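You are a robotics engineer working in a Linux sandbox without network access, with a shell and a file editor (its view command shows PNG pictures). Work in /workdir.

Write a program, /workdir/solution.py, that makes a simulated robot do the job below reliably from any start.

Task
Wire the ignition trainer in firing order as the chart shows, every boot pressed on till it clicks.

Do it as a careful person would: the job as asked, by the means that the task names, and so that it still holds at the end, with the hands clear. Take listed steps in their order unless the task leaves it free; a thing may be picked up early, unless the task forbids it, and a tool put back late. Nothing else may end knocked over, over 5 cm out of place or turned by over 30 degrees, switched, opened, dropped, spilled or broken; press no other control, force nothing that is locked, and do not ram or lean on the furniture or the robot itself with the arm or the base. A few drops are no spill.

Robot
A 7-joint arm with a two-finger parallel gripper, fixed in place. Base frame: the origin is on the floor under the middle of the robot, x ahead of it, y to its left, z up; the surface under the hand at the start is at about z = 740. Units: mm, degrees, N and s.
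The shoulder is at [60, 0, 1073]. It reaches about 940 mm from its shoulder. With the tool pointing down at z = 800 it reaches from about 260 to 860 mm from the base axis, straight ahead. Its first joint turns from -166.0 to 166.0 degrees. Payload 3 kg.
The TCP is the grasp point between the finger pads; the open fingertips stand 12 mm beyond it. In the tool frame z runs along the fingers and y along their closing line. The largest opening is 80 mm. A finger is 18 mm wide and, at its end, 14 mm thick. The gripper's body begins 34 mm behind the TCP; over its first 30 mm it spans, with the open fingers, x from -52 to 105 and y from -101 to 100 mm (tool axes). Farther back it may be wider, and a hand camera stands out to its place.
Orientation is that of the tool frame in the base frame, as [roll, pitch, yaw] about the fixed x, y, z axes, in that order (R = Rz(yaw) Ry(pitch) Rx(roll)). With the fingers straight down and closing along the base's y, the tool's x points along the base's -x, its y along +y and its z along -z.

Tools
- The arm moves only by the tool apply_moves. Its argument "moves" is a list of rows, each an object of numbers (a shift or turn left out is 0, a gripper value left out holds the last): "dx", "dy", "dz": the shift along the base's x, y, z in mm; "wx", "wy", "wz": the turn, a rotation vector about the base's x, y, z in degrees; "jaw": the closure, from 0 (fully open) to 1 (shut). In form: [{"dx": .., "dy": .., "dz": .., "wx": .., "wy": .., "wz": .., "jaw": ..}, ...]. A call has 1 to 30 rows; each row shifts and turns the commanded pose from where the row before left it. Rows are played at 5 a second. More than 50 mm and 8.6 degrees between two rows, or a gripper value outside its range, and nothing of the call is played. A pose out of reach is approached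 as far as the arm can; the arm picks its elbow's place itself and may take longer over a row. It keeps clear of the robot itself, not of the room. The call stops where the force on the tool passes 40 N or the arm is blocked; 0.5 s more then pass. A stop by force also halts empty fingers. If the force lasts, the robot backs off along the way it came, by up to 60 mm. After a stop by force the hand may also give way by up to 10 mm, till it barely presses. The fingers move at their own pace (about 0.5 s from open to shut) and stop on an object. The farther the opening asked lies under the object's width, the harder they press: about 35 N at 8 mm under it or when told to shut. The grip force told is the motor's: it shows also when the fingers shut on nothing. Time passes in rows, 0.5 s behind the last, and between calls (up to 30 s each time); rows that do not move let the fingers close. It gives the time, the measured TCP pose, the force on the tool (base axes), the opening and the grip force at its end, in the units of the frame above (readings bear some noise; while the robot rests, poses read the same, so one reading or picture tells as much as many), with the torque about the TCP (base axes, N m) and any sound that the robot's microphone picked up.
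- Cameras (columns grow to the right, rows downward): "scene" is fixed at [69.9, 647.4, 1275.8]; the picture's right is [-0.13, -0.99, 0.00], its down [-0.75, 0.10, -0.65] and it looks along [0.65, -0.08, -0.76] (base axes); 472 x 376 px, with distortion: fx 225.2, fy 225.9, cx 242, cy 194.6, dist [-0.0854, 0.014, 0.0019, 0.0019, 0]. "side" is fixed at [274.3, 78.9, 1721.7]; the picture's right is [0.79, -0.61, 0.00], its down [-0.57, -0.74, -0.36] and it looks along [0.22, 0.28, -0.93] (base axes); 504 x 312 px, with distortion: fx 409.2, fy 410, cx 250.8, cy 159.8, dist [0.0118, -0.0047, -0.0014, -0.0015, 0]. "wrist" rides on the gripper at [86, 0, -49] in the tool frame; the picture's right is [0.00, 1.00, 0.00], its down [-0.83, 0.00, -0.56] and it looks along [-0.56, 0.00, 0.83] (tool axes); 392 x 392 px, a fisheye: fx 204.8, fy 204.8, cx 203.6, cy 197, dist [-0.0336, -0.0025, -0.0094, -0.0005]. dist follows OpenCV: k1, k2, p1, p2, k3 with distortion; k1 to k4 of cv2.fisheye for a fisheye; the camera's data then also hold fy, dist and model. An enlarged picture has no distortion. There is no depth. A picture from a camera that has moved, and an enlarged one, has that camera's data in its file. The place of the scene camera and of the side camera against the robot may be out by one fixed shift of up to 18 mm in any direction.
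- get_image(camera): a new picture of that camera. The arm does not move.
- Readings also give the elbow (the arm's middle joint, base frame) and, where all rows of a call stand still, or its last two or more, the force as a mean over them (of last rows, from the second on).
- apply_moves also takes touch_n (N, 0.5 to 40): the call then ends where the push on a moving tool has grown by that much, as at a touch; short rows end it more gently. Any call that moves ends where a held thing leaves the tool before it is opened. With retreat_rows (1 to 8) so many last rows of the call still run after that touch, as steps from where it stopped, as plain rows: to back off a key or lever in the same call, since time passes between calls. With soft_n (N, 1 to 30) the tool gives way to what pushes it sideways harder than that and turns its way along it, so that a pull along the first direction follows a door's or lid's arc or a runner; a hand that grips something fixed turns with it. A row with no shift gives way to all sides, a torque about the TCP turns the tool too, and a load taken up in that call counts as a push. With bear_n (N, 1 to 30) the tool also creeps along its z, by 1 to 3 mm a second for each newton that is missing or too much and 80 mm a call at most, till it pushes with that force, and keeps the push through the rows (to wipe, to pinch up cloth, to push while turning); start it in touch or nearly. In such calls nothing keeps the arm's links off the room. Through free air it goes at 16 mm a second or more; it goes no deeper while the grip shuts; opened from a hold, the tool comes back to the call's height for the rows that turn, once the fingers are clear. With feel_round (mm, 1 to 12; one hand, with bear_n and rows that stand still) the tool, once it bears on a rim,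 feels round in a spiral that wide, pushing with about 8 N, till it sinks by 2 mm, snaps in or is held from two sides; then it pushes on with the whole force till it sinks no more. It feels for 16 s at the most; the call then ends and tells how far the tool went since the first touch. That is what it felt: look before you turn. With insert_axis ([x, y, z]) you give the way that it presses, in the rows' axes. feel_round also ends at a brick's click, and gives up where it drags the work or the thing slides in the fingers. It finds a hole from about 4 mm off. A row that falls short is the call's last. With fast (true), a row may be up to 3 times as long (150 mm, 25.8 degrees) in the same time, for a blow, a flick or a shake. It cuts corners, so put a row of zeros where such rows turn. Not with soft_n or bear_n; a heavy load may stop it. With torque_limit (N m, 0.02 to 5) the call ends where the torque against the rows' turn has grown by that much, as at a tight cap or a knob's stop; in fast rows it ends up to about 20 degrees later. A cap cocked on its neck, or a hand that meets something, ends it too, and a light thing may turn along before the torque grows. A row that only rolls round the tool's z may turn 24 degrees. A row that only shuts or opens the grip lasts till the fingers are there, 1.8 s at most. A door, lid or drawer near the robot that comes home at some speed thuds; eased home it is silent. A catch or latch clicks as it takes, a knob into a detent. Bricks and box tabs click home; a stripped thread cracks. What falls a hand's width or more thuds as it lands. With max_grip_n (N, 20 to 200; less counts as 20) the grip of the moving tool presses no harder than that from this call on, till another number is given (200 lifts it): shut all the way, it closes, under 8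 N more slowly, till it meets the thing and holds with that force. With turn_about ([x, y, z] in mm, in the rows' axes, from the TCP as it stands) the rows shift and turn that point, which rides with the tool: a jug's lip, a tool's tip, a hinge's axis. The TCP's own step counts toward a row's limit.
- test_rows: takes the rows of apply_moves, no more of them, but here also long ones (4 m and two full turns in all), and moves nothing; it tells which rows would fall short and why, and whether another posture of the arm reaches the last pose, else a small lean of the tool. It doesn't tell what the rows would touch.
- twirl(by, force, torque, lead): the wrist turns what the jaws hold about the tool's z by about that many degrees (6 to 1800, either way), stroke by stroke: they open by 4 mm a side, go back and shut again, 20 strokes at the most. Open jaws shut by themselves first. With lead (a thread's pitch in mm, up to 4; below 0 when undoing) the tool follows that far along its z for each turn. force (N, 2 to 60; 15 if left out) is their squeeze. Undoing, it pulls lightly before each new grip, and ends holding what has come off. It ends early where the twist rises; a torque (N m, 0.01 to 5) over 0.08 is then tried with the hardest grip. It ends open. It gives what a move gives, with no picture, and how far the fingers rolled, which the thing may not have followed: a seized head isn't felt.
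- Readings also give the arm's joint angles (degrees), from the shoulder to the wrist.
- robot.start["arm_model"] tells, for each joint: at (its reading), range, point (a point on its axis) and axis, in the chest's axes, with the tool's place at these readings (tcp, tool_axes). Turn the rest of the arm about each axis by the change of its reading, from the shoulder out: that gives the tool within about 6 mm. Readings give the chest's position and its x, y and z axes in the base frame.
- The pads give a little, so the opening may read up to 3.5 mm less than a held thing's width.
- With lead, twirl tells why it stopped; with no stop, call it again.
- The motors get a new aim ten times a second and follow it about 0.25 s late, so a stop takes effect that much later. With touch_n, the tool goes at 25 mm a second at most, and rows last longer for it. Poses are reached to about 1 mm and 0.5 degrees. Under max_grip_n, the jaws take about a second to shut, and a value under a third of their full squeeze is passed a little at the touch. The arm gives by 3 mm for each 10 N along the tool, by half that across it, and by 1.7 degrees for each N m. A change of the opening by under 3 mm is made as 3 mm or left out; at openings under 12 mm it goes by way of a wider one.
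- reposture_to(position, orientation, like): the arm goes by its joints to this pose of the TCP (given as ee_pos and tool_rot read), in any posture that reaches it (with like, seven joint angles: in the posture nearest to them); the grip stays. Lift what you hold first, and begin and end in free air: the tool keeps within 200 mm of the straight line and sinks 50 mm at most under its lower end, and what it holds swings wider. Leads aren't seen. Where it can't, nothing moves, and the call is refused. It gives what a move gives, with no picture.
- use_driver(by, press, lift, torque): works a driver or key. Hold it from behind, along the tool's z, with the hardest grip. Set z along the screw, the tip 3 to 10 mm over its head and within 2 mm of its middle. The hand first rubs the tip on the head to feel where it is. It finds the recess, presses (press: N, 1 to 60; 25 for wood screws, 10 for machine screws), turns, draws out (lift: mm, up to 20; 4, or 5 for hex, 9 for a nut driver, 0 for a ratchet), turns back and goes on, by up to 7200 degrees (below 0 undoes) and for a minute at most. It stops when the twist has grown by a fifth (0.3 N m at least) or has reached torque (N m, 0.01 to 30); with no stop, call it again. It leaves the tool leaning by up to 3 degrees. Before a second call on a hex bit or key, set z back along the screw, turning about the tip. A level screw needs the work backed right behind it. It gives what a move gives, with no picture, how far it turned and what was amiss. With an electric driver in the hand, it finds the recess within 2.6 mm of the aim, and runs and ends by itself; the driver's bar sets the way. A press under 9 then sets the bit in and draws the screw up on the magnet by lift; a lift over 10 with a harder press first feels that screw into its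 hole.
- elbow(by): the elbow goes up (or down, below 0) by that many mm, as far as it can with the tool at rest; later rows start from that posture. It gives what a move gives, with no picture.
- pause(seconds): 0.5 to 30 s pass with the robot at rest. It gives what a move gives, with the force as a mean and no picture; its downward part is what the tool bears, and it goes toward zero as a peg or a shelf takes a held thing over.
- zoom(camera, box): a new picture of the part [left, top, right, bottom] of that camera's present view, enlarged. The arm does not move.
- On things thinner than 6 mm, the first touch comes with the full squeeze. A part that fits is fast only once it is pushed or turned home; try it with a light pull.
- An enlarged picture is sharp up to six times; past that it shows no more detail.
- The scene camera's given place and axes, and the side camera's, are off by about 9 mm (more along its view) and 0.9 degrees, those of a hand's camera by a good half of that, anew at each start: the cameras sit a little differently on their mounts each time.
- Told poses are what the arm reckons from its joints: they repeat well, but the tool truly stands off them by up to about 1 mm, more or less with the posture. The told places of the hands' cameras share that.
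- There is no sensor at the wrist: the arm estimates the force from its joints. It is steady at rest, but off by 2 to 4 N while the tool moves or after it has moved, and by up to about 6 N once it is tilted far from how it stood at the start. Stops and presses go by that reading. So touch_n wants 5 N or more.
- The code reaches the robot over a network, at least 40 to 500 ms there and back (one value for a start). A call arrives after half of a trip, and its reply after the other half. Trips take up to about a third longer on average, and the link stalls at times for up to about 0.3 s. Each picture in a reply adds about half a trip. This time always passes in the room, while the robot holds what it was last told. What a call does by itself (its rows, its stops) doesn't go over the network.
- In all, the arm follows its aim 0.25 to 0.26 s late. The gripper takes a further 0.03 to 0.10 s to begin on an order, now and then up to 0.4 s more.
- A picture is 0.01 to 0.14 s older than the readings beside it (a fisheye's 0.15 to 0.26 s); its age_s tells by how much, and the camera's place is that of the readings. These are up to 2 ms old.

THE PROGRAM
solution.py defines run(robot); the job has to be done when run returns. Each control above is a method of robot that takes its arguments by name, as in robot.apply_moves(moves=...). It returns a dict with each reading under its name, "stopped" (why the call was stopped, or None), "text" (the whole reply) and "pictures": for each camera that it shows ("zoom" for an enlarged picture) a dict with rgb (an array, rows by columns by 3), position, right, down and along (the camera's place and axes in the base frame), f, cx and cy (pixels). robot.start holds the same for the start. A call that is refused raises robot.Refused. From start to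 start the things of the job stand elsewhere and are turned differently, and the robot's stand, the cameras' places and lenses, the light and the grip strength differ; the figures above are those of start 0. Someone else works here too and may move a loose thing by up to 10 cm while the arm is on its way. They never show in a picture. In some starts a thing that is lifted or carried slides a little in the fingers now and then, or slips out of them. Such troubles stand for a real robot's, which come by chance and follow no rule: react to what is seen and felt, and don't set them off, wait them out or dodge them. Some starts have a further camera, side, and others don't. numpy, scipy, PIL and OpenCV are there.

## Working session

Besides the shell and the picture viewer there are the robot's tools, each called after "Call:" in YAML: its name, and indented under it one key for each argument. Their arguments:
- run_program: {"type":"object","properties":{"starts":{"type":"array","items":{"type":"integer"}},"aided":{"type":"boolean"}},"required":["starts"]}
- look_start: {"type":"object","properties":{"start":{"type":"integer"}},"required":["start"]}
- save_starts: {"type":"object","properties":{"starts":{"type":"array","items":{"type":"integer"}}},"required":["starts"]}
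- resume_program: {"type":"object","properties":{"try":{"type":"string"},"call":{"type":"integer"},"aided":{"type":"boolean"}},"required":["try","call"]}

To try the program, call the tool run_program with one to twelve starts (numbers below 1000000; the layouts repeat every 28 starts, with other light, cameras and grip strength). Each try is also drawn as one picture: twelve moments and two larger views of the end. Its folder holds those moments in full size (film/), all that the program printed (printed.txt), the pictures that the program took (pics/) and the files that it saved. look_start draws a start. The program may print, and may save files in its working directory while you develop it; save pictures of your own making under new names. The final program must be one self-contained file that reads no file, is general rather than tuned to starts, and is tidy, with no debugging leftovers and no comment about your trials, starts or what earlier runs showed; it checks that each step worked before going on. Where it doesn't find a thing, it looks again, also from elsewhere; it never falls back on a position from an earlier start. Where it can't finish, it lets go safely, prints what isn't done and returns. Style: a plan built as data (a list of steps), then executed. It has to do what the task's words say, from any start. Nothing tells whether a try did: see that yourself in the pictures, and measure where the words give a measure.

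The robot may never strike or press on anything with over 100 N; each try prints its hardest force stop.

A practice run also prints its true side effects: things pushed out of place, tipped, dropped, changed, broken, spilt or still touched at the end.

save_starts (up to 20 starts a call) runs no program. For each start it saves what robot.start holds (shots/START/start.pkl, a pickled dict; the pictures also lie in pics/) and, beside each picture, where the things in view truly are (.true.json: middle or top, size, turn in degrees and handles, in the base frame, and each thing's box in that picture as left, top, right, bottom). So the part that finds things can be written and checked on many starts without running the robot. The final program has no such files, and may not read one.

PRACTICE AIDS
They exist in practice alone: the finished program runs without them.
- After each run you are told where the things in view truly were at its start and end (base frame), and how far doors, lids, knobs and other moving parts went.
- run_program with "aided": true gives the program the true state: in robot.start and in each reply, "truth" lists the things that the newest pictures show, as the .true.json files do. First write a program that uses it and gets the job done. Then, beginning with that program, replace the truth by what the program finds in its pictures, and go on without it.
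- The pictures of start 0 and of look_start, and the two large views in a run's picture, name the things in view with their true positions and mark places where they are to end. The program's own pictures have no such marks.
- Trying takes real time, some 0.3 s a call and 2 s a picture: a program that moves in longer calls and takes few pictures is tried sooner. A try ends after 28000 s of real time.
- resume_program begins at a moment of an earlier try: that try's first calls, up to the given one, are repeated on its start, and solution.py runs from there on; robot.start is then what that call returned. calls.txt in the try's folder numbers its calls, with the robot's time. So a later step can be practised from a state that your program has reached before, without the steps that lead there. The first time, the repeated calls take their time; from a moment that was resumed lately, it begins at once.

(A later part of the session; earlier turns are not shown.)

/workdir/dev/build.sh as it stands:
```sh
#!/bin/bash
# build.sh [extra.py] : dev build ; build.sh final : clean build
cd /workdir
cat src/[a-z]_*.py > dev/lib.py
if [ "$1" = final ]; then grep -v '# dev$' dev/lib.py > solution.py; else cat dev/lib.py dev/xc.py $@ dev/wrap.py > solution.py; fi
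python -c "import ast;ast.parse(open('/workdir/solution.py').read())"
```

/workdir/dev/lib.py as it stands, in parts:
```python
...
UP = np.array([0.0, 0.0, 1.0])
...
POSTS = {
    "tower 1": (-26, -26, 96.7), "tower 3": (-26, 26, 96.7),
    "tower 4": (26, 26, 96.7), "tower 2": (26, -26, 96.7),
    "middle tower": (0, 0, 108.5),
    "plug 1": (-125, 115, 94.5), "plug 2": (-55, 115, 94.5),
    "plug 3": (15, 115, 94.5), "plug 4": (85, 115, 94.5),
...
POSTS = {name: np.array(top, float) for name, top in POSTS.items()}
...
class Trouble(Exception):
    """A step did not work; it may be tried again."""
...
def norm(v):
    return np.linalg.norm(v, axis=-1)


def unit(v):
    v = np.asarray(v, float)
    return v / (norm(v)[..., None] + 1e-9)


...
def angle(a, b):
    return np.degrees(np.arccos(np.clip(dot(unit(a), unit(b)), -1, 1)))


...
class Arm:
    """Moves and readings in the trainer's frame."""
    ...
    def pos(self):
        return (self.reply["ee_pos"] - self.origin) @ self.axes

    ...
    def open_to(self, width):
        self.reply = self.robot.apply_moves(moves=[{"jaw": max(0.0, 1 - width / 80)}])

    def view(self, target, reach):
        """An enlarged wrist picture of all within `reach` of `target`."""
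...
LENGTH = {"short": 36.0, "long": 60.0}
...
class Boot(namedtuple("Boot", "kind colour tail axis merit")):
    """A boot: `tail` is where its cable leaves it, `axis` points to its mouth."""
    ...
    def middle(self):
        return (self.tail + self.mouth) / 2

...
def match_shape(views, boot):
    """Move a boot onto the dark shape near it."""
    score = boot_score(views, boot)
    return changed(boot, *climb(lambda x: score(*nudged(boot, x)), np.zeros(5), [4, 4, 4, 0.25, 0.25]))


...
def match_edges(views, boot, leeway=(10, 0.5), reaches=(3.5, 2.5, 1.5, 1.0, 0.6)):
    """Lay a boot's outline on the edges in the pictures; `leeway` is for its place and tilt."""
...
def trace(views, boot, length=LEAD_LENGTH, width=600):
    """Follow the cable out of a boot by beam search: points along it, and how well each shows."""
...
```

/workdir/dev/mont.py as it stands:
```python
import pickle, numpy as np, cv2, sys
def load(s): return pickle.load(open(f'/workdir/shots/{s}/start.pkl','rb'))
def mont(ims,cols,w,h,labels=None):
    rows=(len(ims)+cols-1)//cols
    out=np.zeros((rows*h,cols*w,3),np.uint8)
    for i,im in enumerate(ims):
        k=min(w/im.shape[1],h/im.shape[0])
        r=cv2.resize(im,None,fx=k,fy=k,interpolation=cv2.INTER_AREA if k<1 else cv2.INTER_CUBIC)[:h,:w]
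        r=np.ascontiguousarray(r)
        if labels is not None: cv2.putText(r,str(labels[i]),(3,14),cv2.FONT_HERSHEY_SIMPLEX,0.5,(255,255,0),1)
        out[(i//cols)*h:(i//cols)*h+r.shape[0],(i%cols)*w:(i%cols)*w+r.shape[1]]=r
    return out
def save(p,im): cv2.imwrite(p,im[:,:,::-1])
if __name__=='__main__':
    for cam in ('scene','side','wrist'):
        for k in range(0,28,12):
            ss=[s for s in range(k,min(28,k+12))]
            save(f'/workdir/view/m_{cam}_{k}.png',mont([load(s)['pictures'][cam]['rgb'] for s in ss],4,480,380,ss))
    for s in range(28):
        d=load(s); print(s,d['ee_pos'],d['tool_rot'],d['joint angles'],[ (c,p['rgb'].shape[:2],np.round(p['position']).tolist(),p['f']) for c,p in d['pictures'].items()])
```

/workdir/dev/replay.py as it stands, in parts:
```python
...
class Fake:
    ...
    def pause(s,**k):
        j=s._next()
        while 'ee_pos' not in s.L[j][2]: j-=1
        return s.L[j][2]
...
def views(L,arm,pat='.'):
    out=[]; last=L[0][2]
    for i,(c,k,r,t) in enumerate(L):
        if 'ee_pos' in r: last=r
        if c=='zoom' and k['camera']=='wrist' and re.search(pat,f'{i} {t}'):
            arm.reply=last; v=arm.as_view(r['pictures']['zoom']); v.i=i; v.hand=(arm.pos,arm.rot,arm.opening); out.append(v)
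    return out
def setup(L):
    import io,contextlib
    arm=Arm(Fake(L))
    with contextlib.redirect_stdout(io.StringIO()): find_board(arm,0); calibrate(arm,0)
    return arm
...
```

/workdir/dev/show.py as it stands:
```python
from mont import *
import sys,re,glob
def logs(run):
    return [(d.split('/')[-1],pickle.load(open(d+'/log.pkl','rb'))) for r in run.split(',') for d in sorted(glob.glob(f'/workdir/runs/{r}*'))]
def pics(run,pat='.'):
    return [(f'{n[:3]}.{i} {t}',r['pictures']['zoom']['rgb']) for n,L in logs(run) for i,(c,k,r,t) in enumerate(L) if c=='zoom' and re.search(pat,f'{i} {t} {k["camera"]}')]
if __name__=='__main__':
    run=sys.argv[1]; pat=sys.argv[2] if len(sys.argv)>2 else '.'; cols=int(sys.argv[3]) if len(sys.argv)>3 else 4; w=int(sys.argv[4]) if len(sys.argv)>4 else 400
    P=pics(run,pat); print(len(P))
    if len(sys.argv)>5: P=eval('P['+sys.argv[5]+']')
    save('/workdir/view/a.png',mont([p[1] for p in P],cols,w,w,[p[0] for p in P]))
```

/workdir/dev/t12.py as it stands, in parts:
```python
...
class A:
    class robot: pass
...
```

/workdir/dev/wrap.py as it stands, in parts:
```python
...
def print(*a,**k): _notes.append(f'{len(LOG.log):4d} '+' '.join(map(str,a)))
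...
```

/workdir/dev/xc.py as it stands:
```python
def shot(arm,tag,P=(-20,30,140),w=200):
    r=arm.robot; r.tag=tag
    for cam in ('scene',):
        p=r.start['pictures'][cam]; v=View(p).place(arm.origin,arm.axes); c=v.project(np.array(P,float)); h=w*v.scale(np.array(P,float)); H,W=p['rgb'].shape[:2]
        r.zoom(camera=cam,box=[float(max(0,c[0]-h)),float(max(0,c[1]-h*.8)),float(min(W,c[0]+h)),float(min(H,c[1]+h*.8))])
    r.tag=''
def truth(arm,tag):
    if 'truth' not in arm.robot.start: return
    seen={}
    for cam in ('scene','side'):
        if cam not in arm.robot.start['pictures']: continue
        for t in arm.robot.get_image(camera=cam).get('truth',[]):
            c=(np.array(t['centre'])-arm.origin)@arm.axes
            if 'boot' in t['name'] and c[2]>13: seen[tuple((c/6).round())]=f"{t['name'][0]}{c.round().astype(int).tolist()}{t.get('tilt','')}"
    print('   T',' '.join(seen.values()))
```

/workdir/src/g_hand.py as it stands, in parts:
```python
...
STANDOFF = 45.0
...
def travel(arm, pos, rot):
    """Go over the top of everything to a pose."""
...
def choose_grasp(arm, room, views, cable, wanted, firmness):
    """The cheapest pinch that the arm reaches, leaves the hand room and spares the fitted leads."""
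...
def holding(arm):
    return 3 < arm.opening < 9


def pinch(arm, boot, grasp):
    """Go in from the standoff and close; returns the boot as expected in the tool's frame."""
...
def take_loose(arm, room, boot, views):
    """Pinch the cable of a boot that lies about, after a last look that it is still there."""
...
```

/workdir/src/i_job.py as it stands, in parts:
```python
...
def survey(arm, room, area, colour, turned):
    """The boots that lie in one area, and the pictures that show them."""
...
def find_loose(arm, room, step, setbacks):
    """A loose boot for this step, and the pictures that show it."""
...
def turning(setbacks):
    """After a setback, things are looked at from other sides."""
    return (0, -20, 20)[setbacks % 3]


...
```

Call:
run_program:
  starts: [32,34,36,41,42,43,46,47,48,51,52,40]

```text
start 32: the program ran to its end; ended at 762 s after 517 calls; force stops 0; side effects: none; picture: runs/037_start32/film.png
truly, at the start (base frame, mm): plug lead middle [63.0, 539.0, 745.0]; long boot middle [114.0, 433.0, 749.0], turned 49.0 degrees; short boot middle [165.0, 500.0, 751.0], turned 116.0 degrees; plug lead middle [556.0, 62.0, 745.0]; long boot middle [456.0, 123.0, 749.0], turned -165.0 degrees; short boot middle [527.0, 167.0, 751.0], turned 44.0 degrees; plug lead middle [99.0, 637.0, 745.0]; long boot middle [182.0, 554.0, 749.0], turned 68.0 degrees; short boot middle [208.0, 634.0, 751.0], turned -132.0 degrees; plug lead middle [751.0, 212.0, 745.0]; long boot middle [639.0, 244.0, 749.0], turned -150.0 degrees; short boot middle [696.0, 306.0, 751.0], turned 59.0 degrees; coil lead middle [261.0, 398.0, 806.0]; short boot middle [319.0, 286.0, 751.0], turned 39.0 degrees
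truly, at the end (base frame, mm): plug lead middle [375.0, 444.0, 941.0]; long boot middle [386.0, 534.0, 839.0], turned 154.0 degrees; short boot middle [357.0, 367.0, 842.0], turned 167.0 degrees; plug lead middle [476.0, 379.0, 945.0]; long boot middle [534.0, 387.0, 839.0], turned -171.0 degrees; short boot middle [432.0, 366.0, 843.0], turned 121.0 degrees; plug lead middle [404.0, 407.0, 942.0]; long boot middle [436.0, 485.0, 839.0], turned 160.0 degrees; short boot middle [394.0, 331.0, 843.0], turned 168.0 degrees; plug lead middle [434.0, 420.0, 945.0]; long boot middle [485.0, 436.0, 839.0], turned -173.0 degrees; short boot middle [395.0, 403.0, 842.0], turned 136.0 degrees; coil lead middle [337.0, 384.0, 926.0]; short boot middle [395.0, 367.0, 856.0], turned 162.0 degrees; chart middle [626.0, 587.0, 873.0], turned -47.0 degrees
cpu ; 36 ; last ; [' 454 STEP tower 4'] ;  518 !! left []

start 34: the program ran to its end; ended at 781 s after 520 calls; force stops 0; side effects: none; picture: runs/037_start34/film.png
truly, at the start (base frame, mm): plug lead middle [87.0, 633.0, 745.0]; long boot middle [156.0, 538.0, 749.0], turned 60.0 degrees; short boot middle [194.0, 613.0, 751.0], turned -157.0 degrees; plug lead middle [578.0, 125.0, 745.0]; long boot middle [463.0, 105.0, 749.0], turned -124.0 degrees; short boot middle [487.0, 186.0, 751.0], turned 86.0 degrees; plug lead middle [221.0, 692.0, 745.0]; long boot middle [260.0, 582.0, 749.0], turned 43.0 degrees; short boot middle [318.0, 643.0, 751.0], turned -174.0 degrees; plug lead middle [706.0, 224.0, 745.0]; long boot middle [635.0, 317.0, 749.0], turned 173.0 degrees; short boot middle [718.0, 332.0, 751.0], turned 23.0 degrees; coil lead middle [283.0, 378.0, 803.0]; short boot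 middle [362.0, 258.0, 751.0], turned 48.0 degrees
truly, at the end (base frame, mm): plug lead middle [379.0, 439.0, 940.0]; long boot middle [387.0, 534.0, 840.0], turned 177.0 degrees; short boot middle [358.0, 366.0, 843.0], turned -172.0 degrees; plug lead middle [449.0, 404.0, 941.0]; long boot middle [486.0, 437.0, 840.0], turned -169.0 degrees; short boot middle [395.0, 403.0, 843.0], turned 136.0 degrees; plug lead middle [414.0, 420.0, 935.0]; long boot middle [436.0, 486.0, 841.0], turned 178.0 degrees; short boot middle [394.0, 329.0, 843.0], turned 160.0 degrees; plug lead middle [475.0, 376.0, 945.0]; long boot middle [535.0, 387.0, 841.0], turned -166.0 degrees; short boot middle [432.0, 366.0, 843.0], turned 134.0 degrees; coil lead middle [329.0, 377.0, 915.0]; short boot middle [395.0, 366.0, 854.0], turned 159.0 degrees; chart middle [597.0, 658.0, 873.0], turned -36.0 degrees
cpu ; 33 ; last ; [' 457 STEP tower 4'] ;  521 !! left []

start 36: the program ran to its end; ended at 785 s after 520 calls; force stops 0; side effects: none; picture: runs/037_start36/film.png
truly, at the start (base frame, mm): plug lead middle [171.0, 512.0, 745.0]; long boot middle [223.0, 407.0, 749.0], turned 50.0 degrees; short boot middle [273.0, 474.0, 751.0], turned -167.0 degrees; plug lead middle [697.0, -27.0, 745.0]; long boot middle [582.0, -4.0, 749.0], turned -145.0 degrees; short boot middle [634.0, 62.0, 751.0], turned 64.0 degrees; plug lead middle [371.0, 622.0, 745.0]; long boot middle [402.0, 509.0, 749.0], turned 39.0 degrees; short boot middle [464.0, 565.0, 751.0], turned -178.0 degrees; plug lead middle [840.0, 96.0, 745.0]; long boot middle [723.0, 94.0, 749.0], turned -133.0 degrees; short boot middle [760.0, 170.0, 751.0], turned 77.0 degrees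; coil lead middle [341.0, 229.0, 803.0]; short boot middle [401.0, 99.0, 751.0], turned 49.0 degrees
truly, at the end (base frame, mm): plug lead middle [441.0, 304.0, 942.0]; long boot middle [457.0, 393.0, 839.0], turned 159.0 degrees; short boot middle [428.0, 225.0, 844.0], turned 173.0 degrees; plug lead middle [505.0, 275.0, 945.0]; long boot middle [556.0, 295.0, 839.0], turned -168.0 degrees; short boot middle [466.0, 261.0, 843.0], turned 133.0 degrees; plug lead middle [474.0, 267.0, 943.0]; long boot middle [506.0, 343.0, 841.0], turned 166.0 degrees; short boot middle [464.0, 189.0, 844.0], turned 169.0 degrees; plug lead middle [547.0, 235.0, 945.0]; long boot middle [605.0, 245.0, 839.0], turned 180.0 degrees; short boot middle [503.0, 224.0, 842.0], turned 116.0 degrees; coil lead middle [402.0, 232.0, 912.0]; short boot middle [466.0, 225.0, 855.0], turned 149.0 degrees; chart middle [739.0, 467.0, 873.0], turned -46.0 degrees
cpu ; 39 ; last ; [' 456 STEP tower 4'] ;  521 !! left []

start 41: the program ran to its end; ended at 951 s after 520 calls; force stops 0; side effects: none; picture: runs/037_start41/film.png
truly, at the start (base frame, mm): plug lead middle [210.0, 563.0, 745.0]; long boot middle [302.0, 491.0, 749.0], turned 75.0 degrees; short boot middle [319.0, 573.0, 751.0], turned -142.0 degrees; plug lead middle [674.0, 40.0, 745.0]; long boot middle [590.0, 121.0, 749.0], turned -178.0 degrees; short boot middle [669.0, 149.0, 751.0], turned 32.0 degrees; plug lead middle [416.0, 697.0, 745.0]; long boot middle [401.0, 580.0, 749.0], turned 16.0 degrees; short boot middle [481.0, 609.0, 751.0], turned 159.0 degrees; plug lead middle [854.0, 194.0, 745.0]; long boot middle [749.0, 246.0, 749.0], turned -160.0 degrees; short boot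 middle [816.0, 297.0, 751.0], turned 49.0 degrees; coil lead middle [369.0, 366.0, 806.0]; short boot middle [430.0, 260.0, 751.0], turned 39.0 degrees
truly, at the end (base frame, mm): plug lead middle [540.0, 380.0, 921.0]; long boot middle [542.0, 451.0, 839.0], turned 162.0 degrees; short boot middle [499.0, 295.0, 843.0], turned 171.0 degrees; plug lead middle [582.0, 347.0, 944.0]; long boot middle [641.0, 352.0, 839.0], turned -173.0 degrees; short boot middle [538.0, 331.0, 843.0], turned 120.0 degrees; plug lead middle [490.0, 407.0, 941.0]; long boot middle [492.0, 499.0, 839.0], turned 164.0 degrees; short boot middle [465.0, 332.0, 844.0], turned 172.0 degrees; plug lead middle [573.0, 356.0, 922.0]; long boot middle [591.0, 402.0, 839.0], turned -174.0 degrees; short boot middle [501.0, 368.0, 843.0], turned 134.0 degrees; coil lead middle [439.0, 344.0, 922.0]; short boot middle [501.0, 330.0, 855.0], turned 164.0 degrees; chart middle [776.0, 548.0, 873.0], turned -45.0 degrees
cpu ; 37 ; last ; [' 456 STEP tower 4'] ;  521 !! left []

start 42: the program ran to its end; ended at 767 s after 520 calls; force stops 0; side effects: none; picture: runs/037_start42/film.png
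truly, at the start (base frame, mm): plug lead middle [189.0, 595.0, 745.0]; long boot middle [196.0, 478.0, 749.0], turned 27.0 degrees; short boot middle [269.0, 520.0, 751.0], turned 170.0 degrees; plug lead middle [525.0, 40.0, 745.0]; long boot middle [464.0, 139.0, 749.0], turned 39.0 degrees; short boot middle [548.0, 146.0, 751.0], turned 17.0 degrees; plug lead middle [331.0, 722.0, 745.0]; long boot middle [388.0, 619.0, 749.0], turned 53.0 degrees; short boot middle [435.0, 689.0, 751.0], turned -164.0 degrees; plug lead middle [752.0, 244.0, 745.0]; long boot middle [636.0, 234.0, 749.0], turned -129.0 degrees; short boot middle [667.0, 312.0, 751.0], turned 81.0 degrees; coil lead middle [324.0, 329.0, 802.0]; short boot middle [405.0, 203.0, 751.0], turned 53.0 degrees
truly, at the end (base frame, mm): plug lead middle [413.0, 408.0, 941.0]; long boot middle [422.0, 499.0, 839.0], turned 169.0 degrees; short boot middle [393.0, 332.0, 843.0], turned 175.0 degrees; plug lead middle [511.0, 341.0, 946.0]; long boot middle [570.0, 351.0, 840.0], turned -169.0 degrees; short boot middle [467.0, 331.0, 843.0], turned 121.0 degrees; plug lead middle [438.0, 373.0, 943.0]; long boot middle [471.0, 450.0, 841.0], turned 173.0 degrees; short boot middle [429.0, 295.0, 843.0], turned 171.0 degrees; plug lead middle [468.0, 384.0, 945.0]; long boot middle [520.0, 401.0, 839.0], turned -169.0 degrees; short boot middle [430.0, 368.0, 842.0], turned 136.0 degrees; coil lead middle [366.0, 335.0, 901.0]; short boot middle [430.0, 331.0, 855.0], turned 154.0 degrees; chart middle [742.0, 486.0, 873.0], turned -47.0 degrees
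cpu ; 35 ; last ; [' 456 STEP tower 4'] ;  521 !! left []

start 43: the program ran to its end; ended at 910 s after 540 calls; force stops 1, the hardest at 41 N; side effects: none; picture: runs/037_start43/film.png
truly, at the start (base frame, mm): plug lead middle [172.0, 421.0, 745.0]; long boot middle [259.0, 342.0, 749.0], turned 71.0 degrees; short boot middle [281.0, 423.0, 751.0], turned -146.0 degrees; plug lead middle [751.0, 37.0, 745.0]; long boot middle [634.0, 27.0, 749.0], turned -129.0 degrees; short boot middle [665.0, 105.0, 751.0], turned 81.0 degrees; plug lead middle [319.0, 610.0, 745.0]; long boot middle [385.0, 514.0, 749.0], turned 58.0 degrees; short boot middle [426.0, 587.0, 751.0], turned -159.0 degrees; plug lead middle [850.0, 100.0, 745.0]; long boot middle [745.0, 151.0, 749.0], turned -160.0 degrees; short boot middle [812.0, 202.0, 751.0], turned 50.0 degrees; coil lead middle [383.0, 265.0, 803.0]; short boot middle [446.0, 133.0, 751.0], turned 42.0 degrees
truly, at the end (base frame, mm): plug lead middle [483.0, 338.0, 942.0]; long boot middle [492.0, 428.0, 840.0], turned 175.0 degrees; short boot middle [464.0, 261.0, 844.0], turned -180.0 degrees; plug lead middle [583.0, 269.0, 945.0]; long boot middle [640.0, 281.0, 840.0], turned -176.0 degrees; short boot middle [538.0, 260.0, 843.0], turned 117.0 degrees; plug lead middle [511.0, 302.0, 941.0]; long boot middle [542.0, 379.0, 839.0], turned 159.0 degrees; short boot middle [500.0, 224.0, 843.0], turned 163.0 degrees; plug lead middle [541.0, 306.0, 945.0]; long boot middle [591.0, 330.0, 841.0], turned -169.0 degrees; short boot middle [501.0, 297.0, 842.0], turned 131.0 degrees; coil lead middle [438.0, 268.0, 914.0]; short boot middle [501.0, 260.0, 855.0], turned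 155.0 degrees; chart middle [765.0, 497.0, 873.0], turned -43.0 degrees
cpu ; 36 ; last ; [' 476 STEP tower 4'] ;  346   missed ;  541 !! left []

start 46: the program ran to its end; ended at 950 s after 527 calls; force stops 0; side effects: none; picture: runs/037_start46/film.png
truly, at the start (base frame, mm): plug lead middle [148.0, 464.0, 745.0]; long boot middle [244.0, 397.0, 749.0], turned 78.0 degrees; short boot middle [256.0, 480.0, 751.0], turned -139.0 degrees; plug lead middle [675.0, 46.0, 745.0]; long boot middle [587.0, 123.0, 749.0], turned -175.0 degrees; short boot middle [665.0, 155.0, 751.0], turned 34.0 degrees; plug lead middle [308.0, 614.0, 745.0]; long boot middle [333.0, 499.0, 749.0], turned 36.0 degrees; short boot middle [399.0, 553.0, 751.0], turned 179.0 degrees; plug lead middle [809.0, 204.0, 745.0]; long boot middle [694.0, 228.0, 749.0], turned -146.0 degrees; short boot middle [747.0, 294.0, 751.0], turned 64.0 degrees; coil lead middle [353.0, 292.0, 802.0]; short boot middle [422.0, 159.0, 751.0], turned 52.0 degrees
truly, at the end (base frame, mm): plug lead middle [448.0, 375.0, 942.0]; long boot middle [457.0, 464.0, 840.0], turned 164.0 degrees; short boot middle [428.0, 296.0, 844.0], turned 171.0 degrees; plug lead middle [546.0, 306.0, 945.0]; long boot middle [605.0, 316.0, 840.0], turned -167.0 degrees; short boot middle [502.0, 295.0, 842.0], turned 119.0 degrees; plug lead middle [475.0, 336.0, 941.0]; long boot middle [506.0, 414.0, 839.0], turned 169.0 degrees; short boot middle [465.0, 259.0, 842.0], turned 169.0 degrees; plug lead middle [504.0, 352.0, 945.0]; long boot middle [555.0, 366.0, 839.0], turned -166.0 degrees; short boot middle [466.0, 333.0, 844.0], turned 136.0 degrees; coil lead middle [402.0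, 297.0, 897.0]; short boot middle [466.0, 295.0, 855.0], turned 151.0 degrees; chart middle [757.0, 493.0, 873.0], turned -43.0 degrees
cpu ; 37 ; last ; [' 463 STEP tower 4'] ;  528 !! left []

start 47: the program ran to its end; ended at 945 s after 520 calls; force stops 0; side effects: none; picture: runs/037_start47/film.png
truly, at the start (base frame, mm): plug lead middle [288.0, 533.0, 745.0]; long boot middle [286.0, 416.0, 749.0], turned 22.0 degrees; short boot middle [362.0, 452.0, 751.0], turned 165.0 degrees; plug lead middle [748.0, 36.0, 745.0]; long boot middle [633.0, 58.0, 749.0], turned -145.0 degrees; short boot middle [685.0, 124.0, 751.0], turned 65.0 degrees; plug lead middle [373.0, 622.0, 745.0]; long boot middle [458.0, 541.0, 749.0], turned 70.0 degrees; short boot middle [482.0, 622.0, 751.0], turned -147.0 degrees; plug lead middle [852.0, 94.0, 745.0]; long boot middle [741.0, 131.0, 749.0], turned -152.0 degrees; short boot middle [800.0, 190.0, 751.0], turned 57.0 degrees; coil lead middle [380.0, 280.0, 805.0]; short boot middle [455.0, 169.0, 751.0], turned 46.0 degrees
truly, at the end (base frame, mm): plug lead middle [509.0, 299.0, 940.0]; long boot middle [542.0, 379.0, 839.0], turned 159.0 degrees; short boot middle [500.0, 224.0, 843.0], turned 165.0 degrees; plug lead middle [582.0, 271.0, 946.0]; long boot middle [640.0, 281.0, 840.0], turned 179.0 degrees; short boot middle [538.0, 260.0, 843.0], turned 120.0 degrees; plug lead middle [483.0, 337.0, 942.0]; long boot middle [493.0, 428.0, 839.0], turned 164.0 degrees; short boot middle [464.0, 261.0, 844.0], turned 165.0 degrees; plug lead middle [537.0, 317.0, 945.0]; long boot middle [591.0, 330.0, 840.0], turned 174.0 degrees; short boot middle [501.0, 297.0, 843.0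], turned 135.0 degrees; coil lead middle [440.0, 275.0, 922.0]; short boot middle [501.0, 260.0, 854.0], turned 158.0 degrees; chart middle [808.0, 455.0, 873.0], turned -57.0 degrees
cpu ; 36 ; last ; [' 456 STEP tower 4'] ;  521 !! left []

start 48: the program ran to its end; ended at 791 s after 535 calls; force stops 0; side effects: none; picture: runs/037_start48/film.png
truly, at the start (base frame, mm): plug lead middle [136.0, 460.0, 745.0]; long boot middle [148.0, 343.0, 749.0], turned 29.0 degrees; short boot middle [219.0, 388.0, 751.0], turned 172.0 degrees; plug lead middle [587.0, -47.0, 745.0]; long boot middle [482.0, 5.0, 749.0], turned -161.0 degrees; short boot middle [550.0, 55.0, 751.0], turned 49.0 degrees; plug lead middle [265.0, 618.0, 745.0]; long boot middle [288.0, 503.0, 749.0], turned 35.0 degrees; short boot middle [354.0, 555.0, 751.0], turned 178.0 degrees; plug lead middle [716.0, 106.0, 745.0]; long boot middle [601.0, 84.0, 749.0], turned -123.0 degrees; short boot middle [624.0, 165.0, 751.0], turned 87.0 degrees; coil lead middle [326.0, 260.0, 802.0]; short boot middle [403.0, 129.0, 751.0], turned 46.0 degrees
truly, at the end (base frame, mm): plug lead middle [425.0, 313.0, 923.0]; long boot middle [471.0, 379.0, 839.0], turned 161.0 degrees; short boot middle [431.0, 222.0, 843.0], turned 164.0 degrees; plug lead middle [489.0, 289.0, 935.0]; long boot middle [521.0, 331.0, 839.0], turned -169.0 degrees; short boot middle [430.0, 297.0, 842.0], turned 131.0 degrees; plug lead middle [408.0, 336.0, 941.0]; long boot middle [422.0, 428.0, 841.0], turned 163.0 degrees; short boot middle [393.0, 261.0, 842.0], turned 177.0 degrees; plug lead middle [513.0, 265.0, 945.0]; long boot middle [569.0, 281.0, 840.0], turned -170.0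 degrees; short boot middle [467.0, 260.0, 843.0], turned 116.0 degrees; coil lead middle [356.0, 270.0, 910.0]; short boot middle [429.0, 261.0, 856.0], turned 151.0 degrees; chart middle [660.0, 558.0, 873.0], turned -66.0 degrees
cpu ; 39 ; last ; [' 470 STEP tower 4'] ;  536 !! left []

start 51: the program ran to its end; ended at 944 s after 630 calls; force stops 0; side effects: none; picture: runs/037_start51/film.png
truly, at the start (base frame, mm): plug lead middle [164.0, 553.0, 745.0]; long boot middle [251.0, 475.0, 749.0], turned 72.0 degrees; short boot middle [273.0, 556.0, 751.0], turned -145.0 degrees; plug lead middle [653.0, 77.0, 745.0]; long boot middle [540.0, 105.0, 749.0], turned -148.0 degrees; short boot middle [595.0, 169.0, 751.0], turned 62.0 degrees; plug lead middle [381.0, 744.0, 745.0]; long boot middle [466.0, 664.0, 749.0], turned 70.0 degrees; short boot middle [490.0, 744.0, 751.0], turned -147.0 degrees; plug lead middle [765.0, 198.0, 745.0]; long boot middle [684.0, 283.0, 749.0], turned 179.0 degrees; short boot middle [765.0, 307.0, 751.0], turned 29.0 degrees; coil lead middle [333.0, 393.0, 806.0]; short boot middle [390.0, 276.0, 751.0], turned 38.0 degrees
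truly, at the end (base frame, mm): plug lead middle [447.0, 444.0, 941.0]; long boot middle [457.0, 534.0, 839.0], turned 175.0 degrees; short boot middle [428.0, 366.0, 843.0], turned 173.0 degrees; plug lead middle [505.0, 419.0, 946.0]; long boot middle [556.0, 436.0, 840.0], turned 180.0 degrees; short boot middle [466.0, 403.0, 844.0], turned 138.0 degrees; plug lead middle [475.0, 405.0, 941.0]; long boot middle [506.0, 485.0, 839.0], turned 162.0 degrees; short boot middle [465.0, 330.0, 843.0], turned 169.0 degrees; plug lead middle [550.0, 373.0, 945.0]; long boot middle [605.0, 386.0, 839.0], turned 180.0 degrees; short boot middle [503.0, 365.0, 844.0], turned 119.0 degrees; coil lead middle [408.0, 381.0, 924.0]; short boot middle [466.0, 366.0, 855.0], turned 160.0 degrees; chart middle [767.0, 513.0, 873.0], turned -44.0 degrees
cpu ; 61 ; last ; [' 566 STEP tower 4'] ;  153 setback: there is no room to pinch the cable ;  192 setback: the long boot is no longer where it was seen ;  230 setback: the long boot is no longer where it was seen ;  631 !! left []

start 52: the program ran to its end; ended at 780 s after 525 calls; force stops 0; side effects: none; picture: runs/037_start52/film.png
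truly, at the start (base frame, mm): plug lead middle [119.0, 523.0, 745.0]; long boot middle [216.0, 457.0, 749.0], turned 79.0 degrees; short boot middle [227.0, 541.0, 751.0], turned -138.0 degrees; plug lead middle [665.0, 119.0, 745.0]; long boot middle [569.0, 186.0, 749.0], turned -169.0 degrees; short boot middle [643.0, 226.0, 751.0], turned 41.0 degrees; plug lead middle [331.0, 722.0, 745.0]; long boot middle [315.0, 606.0, 749.0], turned 15.0 degrees; short boot middle [395.0, 633.0, 751.0], turned 158.0 degrees; plug lead middle [816.0, 285.0, 745.0]; long boot middle [707.0, 328.0, 749.0], turned -155.0 degrees; short boot middle [770.0, 384.0, 751.0], turned 54.0 degrees; coil lead middle [342.0, 387.0, 805.0]; short boot middle [407.0, 268.0, 751.0], turned 40.0 degrees
truly, at the end (base frame, mm): plug lead middle [475.0, 407.0, 942.0]; long boot middle [507.0, 485.0, 839.0], turned 162.0 degrees; short boot middle [465.0, 330.0, 843.0], turned 160.0 degrees; plug lead middle [547.0, 374.0, 945.0]; long boot middle [605.0, 387.0, 840.0], turned -172.0 degrees; short boot middle [503.0, 365.0, 843.0], turned 118.0 degrees; plug lead middle [447.0, 443.0, 941.0]; long boot middle [457.0, 534.0, 839.0], turned 161.0 degrees; short boot middle [428.0, 367.0, 842.0], turned 171.0 degrees; plug lead middle [504.0, 422.0, 945.0]; long boot middle [556.0, 437.0, 839.0], turned -167.0 degrees; short boot middle [466.0, 403.0, 843.0], turned 134.0 degrees; coil lead middle [405.0, 381.0, 922.0]; short boot middle [466.0, 366.0, 854.0], turned 161.0 degrees; chart middle [766.0, 586.0, 873.0], turned -49.0 degrees
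cpu ; 34 ; last ; [' 462 STEP tower 4'] ;  526 !! left []

start 40: the program ran to its end; ended at 876 s after 516 calls; force stops 0; side effects: none; picture: runs/037_start40/film.png
truly, at the start (base frame, mm): plug lead middle [222.0, 525.0, 745.0]; long boot middle [268.0, 417.0, 749.0], turned 47.0 degrees; short boot middle [322.0, 482.0, 751.0], turned -170.0 degrees; plug lead middle [670.0, -23.0, 745.0]; long boot middle [610.0, 77.0, 749.0], turned 167.0 degrees; short boot middle [694.0, 84.0, 751.0], turned 17.0 degrees; plug lead middle [394.0, 654.0, 745.0]; long boot middle [443.0, 547.0, 749.0], turned 48.0 degrees; short boot middle [496.0, 613.0, 751.0], turned -169.0 degrees; plug lead middle [841.0, 186.0, 745.0]; long boot middle [724.0, 201.0, 749.0], turned -141.0 degrees; short boot middle [772.0, 271.0, 751.0], turned 69.0 degrees; coil lead middle [405.0, 318.0, 805.0]; short boot middle [458.0, 194.0, 751.0], turned 38.0 degrees
truly, at the end (base frame, mm): plug lead middle [517.0, 374.0, 941.0]; long boot middle [528.0, 464.0, 839.0], turned 164.0 degrees; short boot middle [499.0, 296.0, 842.0], turned 169.0 degrees; plug lead middle [617.0, 307.0, 945.0]; long boot middle [675.0, 316.0, 840.0], turned 167.0 degrees; short boot middle [573.0, 296.0, 842.0], turned 118.0 degrees; plug lead middle [545.0, 336.0, 941.0]; long boot middle [577.0, 415.0, 839.0], turned 157.0 degrees; short boot middle [535.0, 260.0, 843.0], turned 169.0 degrees; plug lead middle [576.0, 350.0, 946.0]; long boot middle [626.0, 366.0, 840.0], turned 177.0 degrees; short boot middle [536.0, 333.0, 842.0], turned 135.0 degrees; coil lead middle [475.0, 309.0, 921.0]; short boot middle [536.0, 296.0, 856.0], turned 155.0 degrees; chart middle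 [844.0, 497.0, 873.0], turned -62.0 degrees
cpu ; 38 ; last ; [' 453 STEP tower 4'] ;  517 !! left []
```

```bash
cd /workdir; ls runs/037_start32; head -c 600 runs/037_start32/printed.txt; echo; awk '$1>=135 && $1<=275' runs/037_start51/notes.txt | grep -v -e inspect -e reposture | cut -c1-150 | grep -v '^ *[0-9]*     [-0-9]'; grep chart runs/037_start51/notes.txt;  awk '$1>=318 && $1<=366' runs/037_start43/notes.txt | cut -c1-140
```

```text
calls.txt
film
film.png
log.pkl
notes.txt
pics
printed.txt
solution.py
cpu ; 36 ; last ; [' 454 STEP tower 4'] ;  518 !! left []

 139 STEP plug 2
 153   seen short [-250.  284.    9.] [0.93 0.35 0.06] 0.69
 153   seen short [-220.  206.    8.] [0.95 0.3  0.1 ] 0.61
 153   seen long [-129.   83.   36.] [-0.99  0.05 -0.16] 0.44
 153   cable [[-98.0, 84.0, 42.0], [-82.0, 83.0, 44.0], [-66.0, 82.0, 47.0], [-51.0, 81.0, 49.0], [-35.0, 80.0, 52.0]]
 153 setback: there is no room to pinch the cable
 173 STEP plug 2
 187   seen long [ 2. 84. 37.] [-0.99  0.03 -0.11] 0.39
 187   cable [[30.0, 85.0, 42.0], [46.0, 86.0, 44.0], [62.0, 87.0, 45.0], [78.0, 87.0, 47.0], [94.0, 88.0, 49.0]]
 187   grasp [117.  89.  58.] side [-0.11 -0.01  0.99] y [0.15 0.99 0.02] 88.0 45 29 (9, 96, 89, 88, 28) 89
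 192   close [-4.8 79.9 25.9] [-0.84 -0.01 -0.54] 0.24
 192 setback: the long boot is no longer where it was seen
 211 STEP plug 2
 225   seen long [-194.  201.   21.] [0.95 0.31 0.06] 0.6
 225   seen long [-159.  180.   52.] [-0.11  0.74 -0.66] 0.47
 225   cable [[-224.0, 190.0, 17.0], [-239.0, 186.0, 15.0], [-254.0, 184.0, 11.0], [-269.0, 182.0, 5.0], [-285.0, 180.0, 1.0]]
 225   grasp [-254.  184.   16.] side [0. 0. 1.] y [ 0.32 -0.95  0.  ] 32.0 45 29 (11, 14, 80, 75, 14) 44
 230   close [-209.9  210.8    9. ] [ 0.92  0.39 -0.04] 0.6
 230 setback: the long boot is no longer where it was seen
 251 STEP plug 2
 265   seen long [-210.  210.    8.] [0.95 0.29 0.07] 0.65
 265   seen long [-199.  177.   35.] [ 0.7   0.67 -0.26] 0.52
 265   seen long [20. 79. 47.] [ 0.99 -0.12 -0.  ] 0.4
 265   cable [[-237.0, 199.0, 7.0], [-250.0, 190.0, 9.0], [-262.0, 180.0, 10.0], [-275.0, 171.0, 11.0], [-290.0, 164.0, 10.0]]
 265   grasp [-250.  190.   16.] side [0. 0. 1.] y [ 0.63 -0.78 -0.  ] 16.0 45 24 (11, 11, 96, 42, 8) 13
 270   close [-209.7  210.7    8.7] [ 0.92  0.39 -0.02] 0.58
 272   pinched 5.5 [-0.1  0.2  0.1] [0.4 0.6 1.7]
 273   azimuth 395
  29 chart [111. 214.   1.] 0.7732217793666114
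 322   pinched 5.6 [-0.  -0.2 -0.5] [ 4.1  0.8 -3.1]
 323   azimuth 358
 327   held [ 4.4 -0.3 24.9] [0.66 0.01 0.75] 0.58 [-42.1  26.7 126. ] 4
 327   azimuth 358
 330   held [ 5.8  0.1 23.8] [ 0.62 -0.    0.78] 0.59 [-26.3  26.2 117.1] 3
 333   held [ 5.5 -0.1 23.7] [ 0.61 -0.01  0.79] 0.56 [-26.1  26.1 105.5] 4
 335     5.2 [ 3.3 -0.6  2.4] 5.6 
 336     7.3 [ 2.5 -0.6  5.6] 5.6 
 337     8.9 [ 3.3 -0.8  8.2] 5.6 
 338     10.6 [ 3.5 -0.9 11.8] 5.6 
 339     12.7 [ 4.3 -0.6 14.6] 5.6 
 340     14.2 [ 4.2 -1.  17.3] 5.6 
 341     16.0 [ 3.7 -1.  20.1] 5.6 
 342     17.5 [ 3.9 -1.3 24. ] 5.6 
 343     18.3 [ 3.6 -1.2 27.4] 5.6 
 344     18.5 [ 3.7 -2.  31. ] 5.6 
 345     18.6 [ 3.6 -2.3 33.4] 5.6 
 346     14.2 [ 2.5 -3.  38.5] 5.6 
 346   missed
 350   held [ 6.5  1.5 22. ] [0.71 0.12 0.69] 0.54 [-17.5  24.  110.2] 8
 350   azimuth 358
 353   held [ 6.9  1.1 21.8] [0.7  0.13 0.71] 0.61 [-26.7  26.4 117. ] 1
 356   held [ 7.3  1.4 21.8] [0.69 0.12 0.71] 0.56 [-25.9  24.8 105.3] 2
 358     5.1 [2.7 1.5 3.3] 5.6 
 359     7.1 [2.6 1.8 6.2] 5.6 
 360     8.5 [2.5 1.4 9.1] 5.6 
 361     10.4 [ 2.9  1.  12. ] 5.6 
 362     12.2 [ 4.   1.  14.7] 5.6 
 363     13.9 [ 4.7  1.  17. ] 5.6 
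 364     16.1 [ 3.7  0.5 19.6] 5.6 
 365     17.8 [ 4.2  0.2 24.2] 5.6 snap
```

```bash
cd /workdir/dev; python - <<'E'
from show import *
P=pics('037_start51','^(1[4-9].|2[0-7].) (survey|close|pinched)')
P=[p for p in P if 'survey' not in p[0]]+P[:3]+pics('037_start43','^3[2-6]. (pinched|missed|pressed|held)')[:8]
save('/workdir/view/a.png',mont([p[1] for p in P],5,300,300,[p[0] for p in P]))
E
```

```text
(no output)
```

View /workdir/view/a.png

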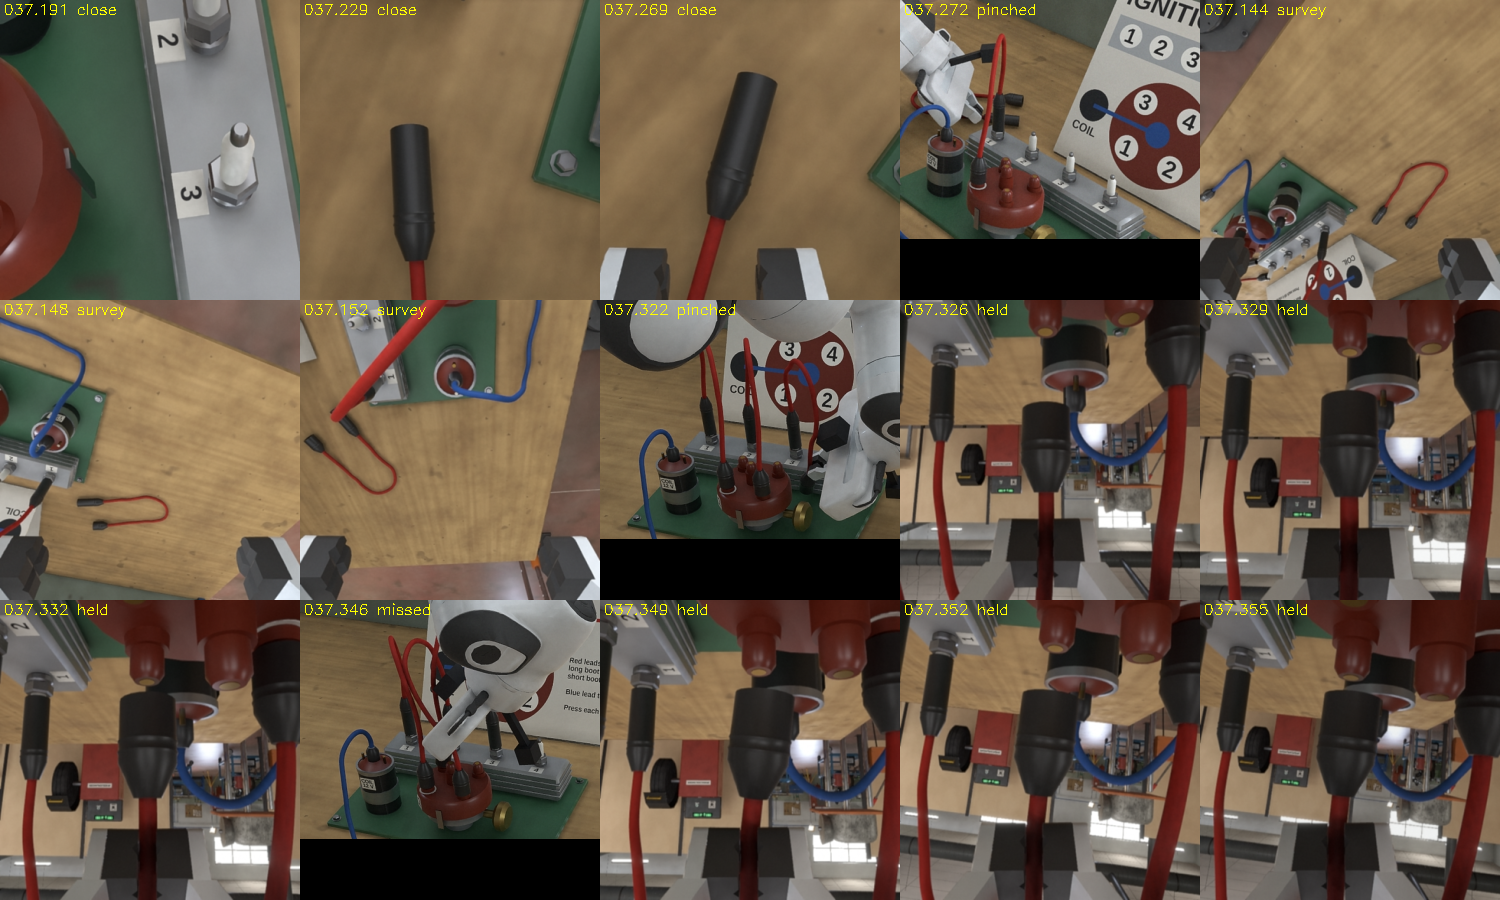

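```bash
cd /workdir/dev; cat > t33.py <<'E'
from replay import *
def vec(s): return np.array([float(x) for x in s.split()])
for n,L in logs('037_start51,037_start48,037_start32,036_start16,036_start21,035_start7'):
    arm=setup(L); notes=open(f'/workdir/runs/{n}/notes.txt').read().splitlines(); V=views(L,arm,'survey|close'); row=[]; row2=[]
    for line in notes:
        w=line.split()
        if len(w)<2: continue
        if w[1]=='STEP': colour='blue' if 'middle' in line else 'red'; kind='short' if 'middle' in line else 'long'
        if w[1]=='seen' and w[2]==kind:
            m,a=map(vec,re.findall(r'\[(.*?)\]',line)); a=unit(a); b=Boot(kind,colour,m-a*LENGTH[kind]/2,a,float(w[-1]))
            c,s=trace([v for v in V if v.i<=int(w[0])][-3:],b,120); row.append(f'{b.merit:.2f}:{s.mean():.2f}')
        if w[1]=='close':
            m,a=map(vec,re.findall(r'\[(.*?)\]',line)); a=unit(a); v=[v for v in V if v.i<=int(w[0])][-1:]
            f=[match_edges(v,match_shape(v,Boot(k,colour,m-a*LENGTH[kind]/2,a,0)),leeway=(4,.2)).merit for k in sorted(LENGTH,key=lambda k:k!=kind)]
            row2.append('%s%.2f/%.2f'%(kind[0],*f))
    print(n,*row); print('    ',*row2)
E
python t33.py; cd ..; for d in runs/03[567]*; do awk -v d=${d:5} '/STEP/{s=$3 $4; p=0} / held /{gsub(/[][]/," "); r=sqrt($3^2+$4^2+$5^2); if(p>0 && (r-p>4 || (p-r>4 && p<23))) printf "%s %s %s %.0f->%.0f; ",d,$1,s,p,r; p=r}' $d/notes.txt; done
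```

```text
037_start51 0.68:0.86 0.66:0.79 0.44:0.09 0.39:0.01 0.60:0.59 0.47:0.43 0.65:0.29 0.52:0.64 0.40:0.01 0.71:0.83 0.70:0.78 0.66:0.67 0.70:0.78
     l0.57/0.20 l0.24/0.19 l0.60/0.21 l0.58/0.20 l0.65/0.21 s0.67/0.33 l0.62/0.22
037_start48 0.72:0.82 0.71:0.86 0.70:0.86 0.73:0.86 0.70:0.81 0.69:0.73 0.71:0.81
     l0.55/0.18 l0.59/0.18 l0.63/0.22 s0.62/0.39 l0.64/0.20
037_start32 0.70:0.85 0.69:0.84 0.70:0.83 0.72:0.76 0.72:0.83 0.66:0.68 0.71:0.83
     l0.62/0.21 l0.59/0.20 l0.66/0.22 s0.67/0.35 l0.69/0.23
036_start16 0.66:0.83 0.60:0.84 0.62:0.80 0.67:0.77 0.66:0.80 0.62:0.66 0.65:0.79
     l0.55/0.19 l0.60/0.17 l0.56/0.19 s0.61/0.35 l0.58/0.20
036_start21 0.67:0.75 0.67:0.86 0.67:0.87 0.68:0.79 0.67:0.78 0.65:0.72 0.68:0.72
     l0.59/0.19 l0.60/0.20 l0.65/0.27 s0.67/0.34 l0.67/0.22
035_start7 0.73:0.83 0.71:0.85 0.72:0.86 0.39:0.10 0.75:0.79 0.72:0.87 0.70:0.71 0.71:0.87
     l0.58/0.19 l0.59/0.21 l0.62/0.19 s0.67/0.41 l0.63/0.20
036_start12 283 tower2 18->32; 
```

```bash
cd /workdir/dev; grep -h ' close ' ../runs/03[4567]*/notes.txt | awk '{print $NF}' | sort -n | head -8 | tr '\n' ' '; cat > t34.py <<'E'
import glob,re,json,numpy as np
for d in sorted(glob.glob('/workdir/runs/03[4567]*')):
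    s=int(d.split('start')[1])%28; T=[]
    for f in glob.glob(f'/workdir/shots/{s}/pics/*.true.json'): T+=[t['centre'] for t in json.load(open(f))['things'] if 'boot' in t['name']]
    T=np.array(T); out=[]
    for line in open(d+'/notes.txt'):
        v=[np.array(x.split(),float) for x in re.findall(r'\[([-0-9. e]*?)\]',line)]
        if 'calibrated' in line: o=v[1]; a=np.radians(float(line.split()[-1])); R=np.array([[np.cos(a),-np.sin(a),0],[np.sin(a),np.cos(a),0],[0,0,1]])
        if ' seen ' in line and 'setback' not in line and float(line.split()[-1])>.58:
            e=np.linalg.norm(T-(o+R@v[0]),axis=1).min()
            if e>6: out.append(f'{line.split()[0]}{line.split()[2][0]}:{e:.0f}')
    if out: print(d[14:],*out)
E
python t34.py
```

```text
cable cable cable cable 0.24 0.51 0.53 0.53 035_start7 150s:90 150l:47Traceback (most recent call last):
  File "/workdir/dev/t34.py", line 9, in <module>
    if ' seen ' in line and 'setback' not in line and float(line.split()[-1])>.58:
                                                      ~~~~~^^^^^^^^^^^^^^^^^^
ValueError: could not convert string to float: 'posts.'
```

```bash
cd /workdir/dev; sed -i "s/if ' seen ' in line and 'setback' not in line and/if '   seen ' in line and/" t34.py; python t34.py
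```

```text
035_start7 150s:90 150l:47
037_start47 412s:28
037_start51 153s:12 225l:23
```

```bash
cd /workdir; cat > dev/ed.py <<'E'
def sub(p,a,b):
    s=open(p).read(); assert s.count(a)==1,(p,a,s.count(a)); open(p,'w').write(s.replace(a,b))
def between(p,a,b,new):
    s=open(p).read(); i=s.index(a); j=s.index(b,i) if b else len(s); open(p,'w').write(s[:i]+new+s[j:])
E
PYTHONPATH=dev python - <<'E'
from ed import *
g='src/g_hand.py'; j='src/i_job.py'
between(g,'def take_loose','def take_hanging','''def take_loose(arm, room, boot, cable, views):
    """Pinch the cable of a boot that lies about, after a last look that it is still there."""
    print("  cable", cable[::4][:5].round().tolist())  # dev
    grasp = choose_grasp(arm, room, views, cable, UP, 1)
    arm.open_to(grasp.opening)
    travel(arm, grasp.pos + STANDOFF * grasp.side, grasp.rot)
    arm.robot.tag = "close"  # dev
    views = [arm.view(boot.middle, 60)]
    arm.robot.tag = ""  # dev
    fits = [match_edges(views, match_shape(views, boot._replace(kind=kind)), leeway=(4, 0.2)) for kind in LENGTH]
    seen = max(fits, key=lambda fit: fit.merit)
    print("  close", seen.middle.round(1), seen.axis.round(2), [round(float(f.merit), 2) for f in fits])  # dev
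    if seen.kind != boot.kind or seen.merit < 0.3 or angle(seen.tail - views[0].at, boot.tail - views[0].at) > 3:
        raise Trouble("the %s boot is not where it was seen" % boot.kind)
    return pinch(arm, boot, grasp)


''')
between(j,'def find_loose','def turning','''def find_loose(arm, room, step, setbacks):
    """A loose boot for this step, the start of its cable, and the pictures that show them."""
    areas = ["left", "right"] if POSTS[step.post][0] < 0 else ["right", "left"]
    areas = ["front", "trainer"] if step.colour == "blue" else ["trainer"] * (setbacks > 0) + areas
    for area in areas:
        boots, views = survey(arm, room, area, step.colour, turning(setbacks))
        for boot in (boot for boot in boots if boot.kind == step.kind):
            cable, showing = trace(views, boot, 120)
            print("  showing", showing[:15].mean().round(2))  # dev
            if showing[:15].mean() > 0.5:
                return boot, cable, views
    raise Trouble("no loose %s boot was found" % step.kind)


''')
E
cat > dev/fault.py <<'E'
# practice only: lets the lead fall at random moments of a carry
_follow,_connect=Arm.follow,connect; F={}
def connect(arm,room,step,setbacks):
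    if not F:
        rng=np.random.default_rng(int(arm.robot.start['pictures']['scene']['rgb'].sum()))
        F['plan']={str(rng.choice([1,2,3,4]).item()).join(['plug ','']):int(rng.integers(1,8)), str(rng.choice(['tower 1','tower 2','tower 3','tower 4','middle tower'])):int(rng.integers(1,5))}
        print('!! faults',F['plan'])
    F['left']=F['plan'].pop(step.post,-1)
    return _connect(arm,room,step,setbacks)
def follow(arm,path,step=40):
    _follow(arm,path,step)
    if F and holding(arm):
        F['left']-=1
        if F['left']==0:
            arm.open_to(30); arm.robot.pause(seconds=1); arm.open_to(0); print('FAULT',arm.pos.round(),arm.opening); shot(arm,'fault',w=330)
Arm.follow=follow
E
dev/build.sh dev/fault.py
```

```text
(no output)
```

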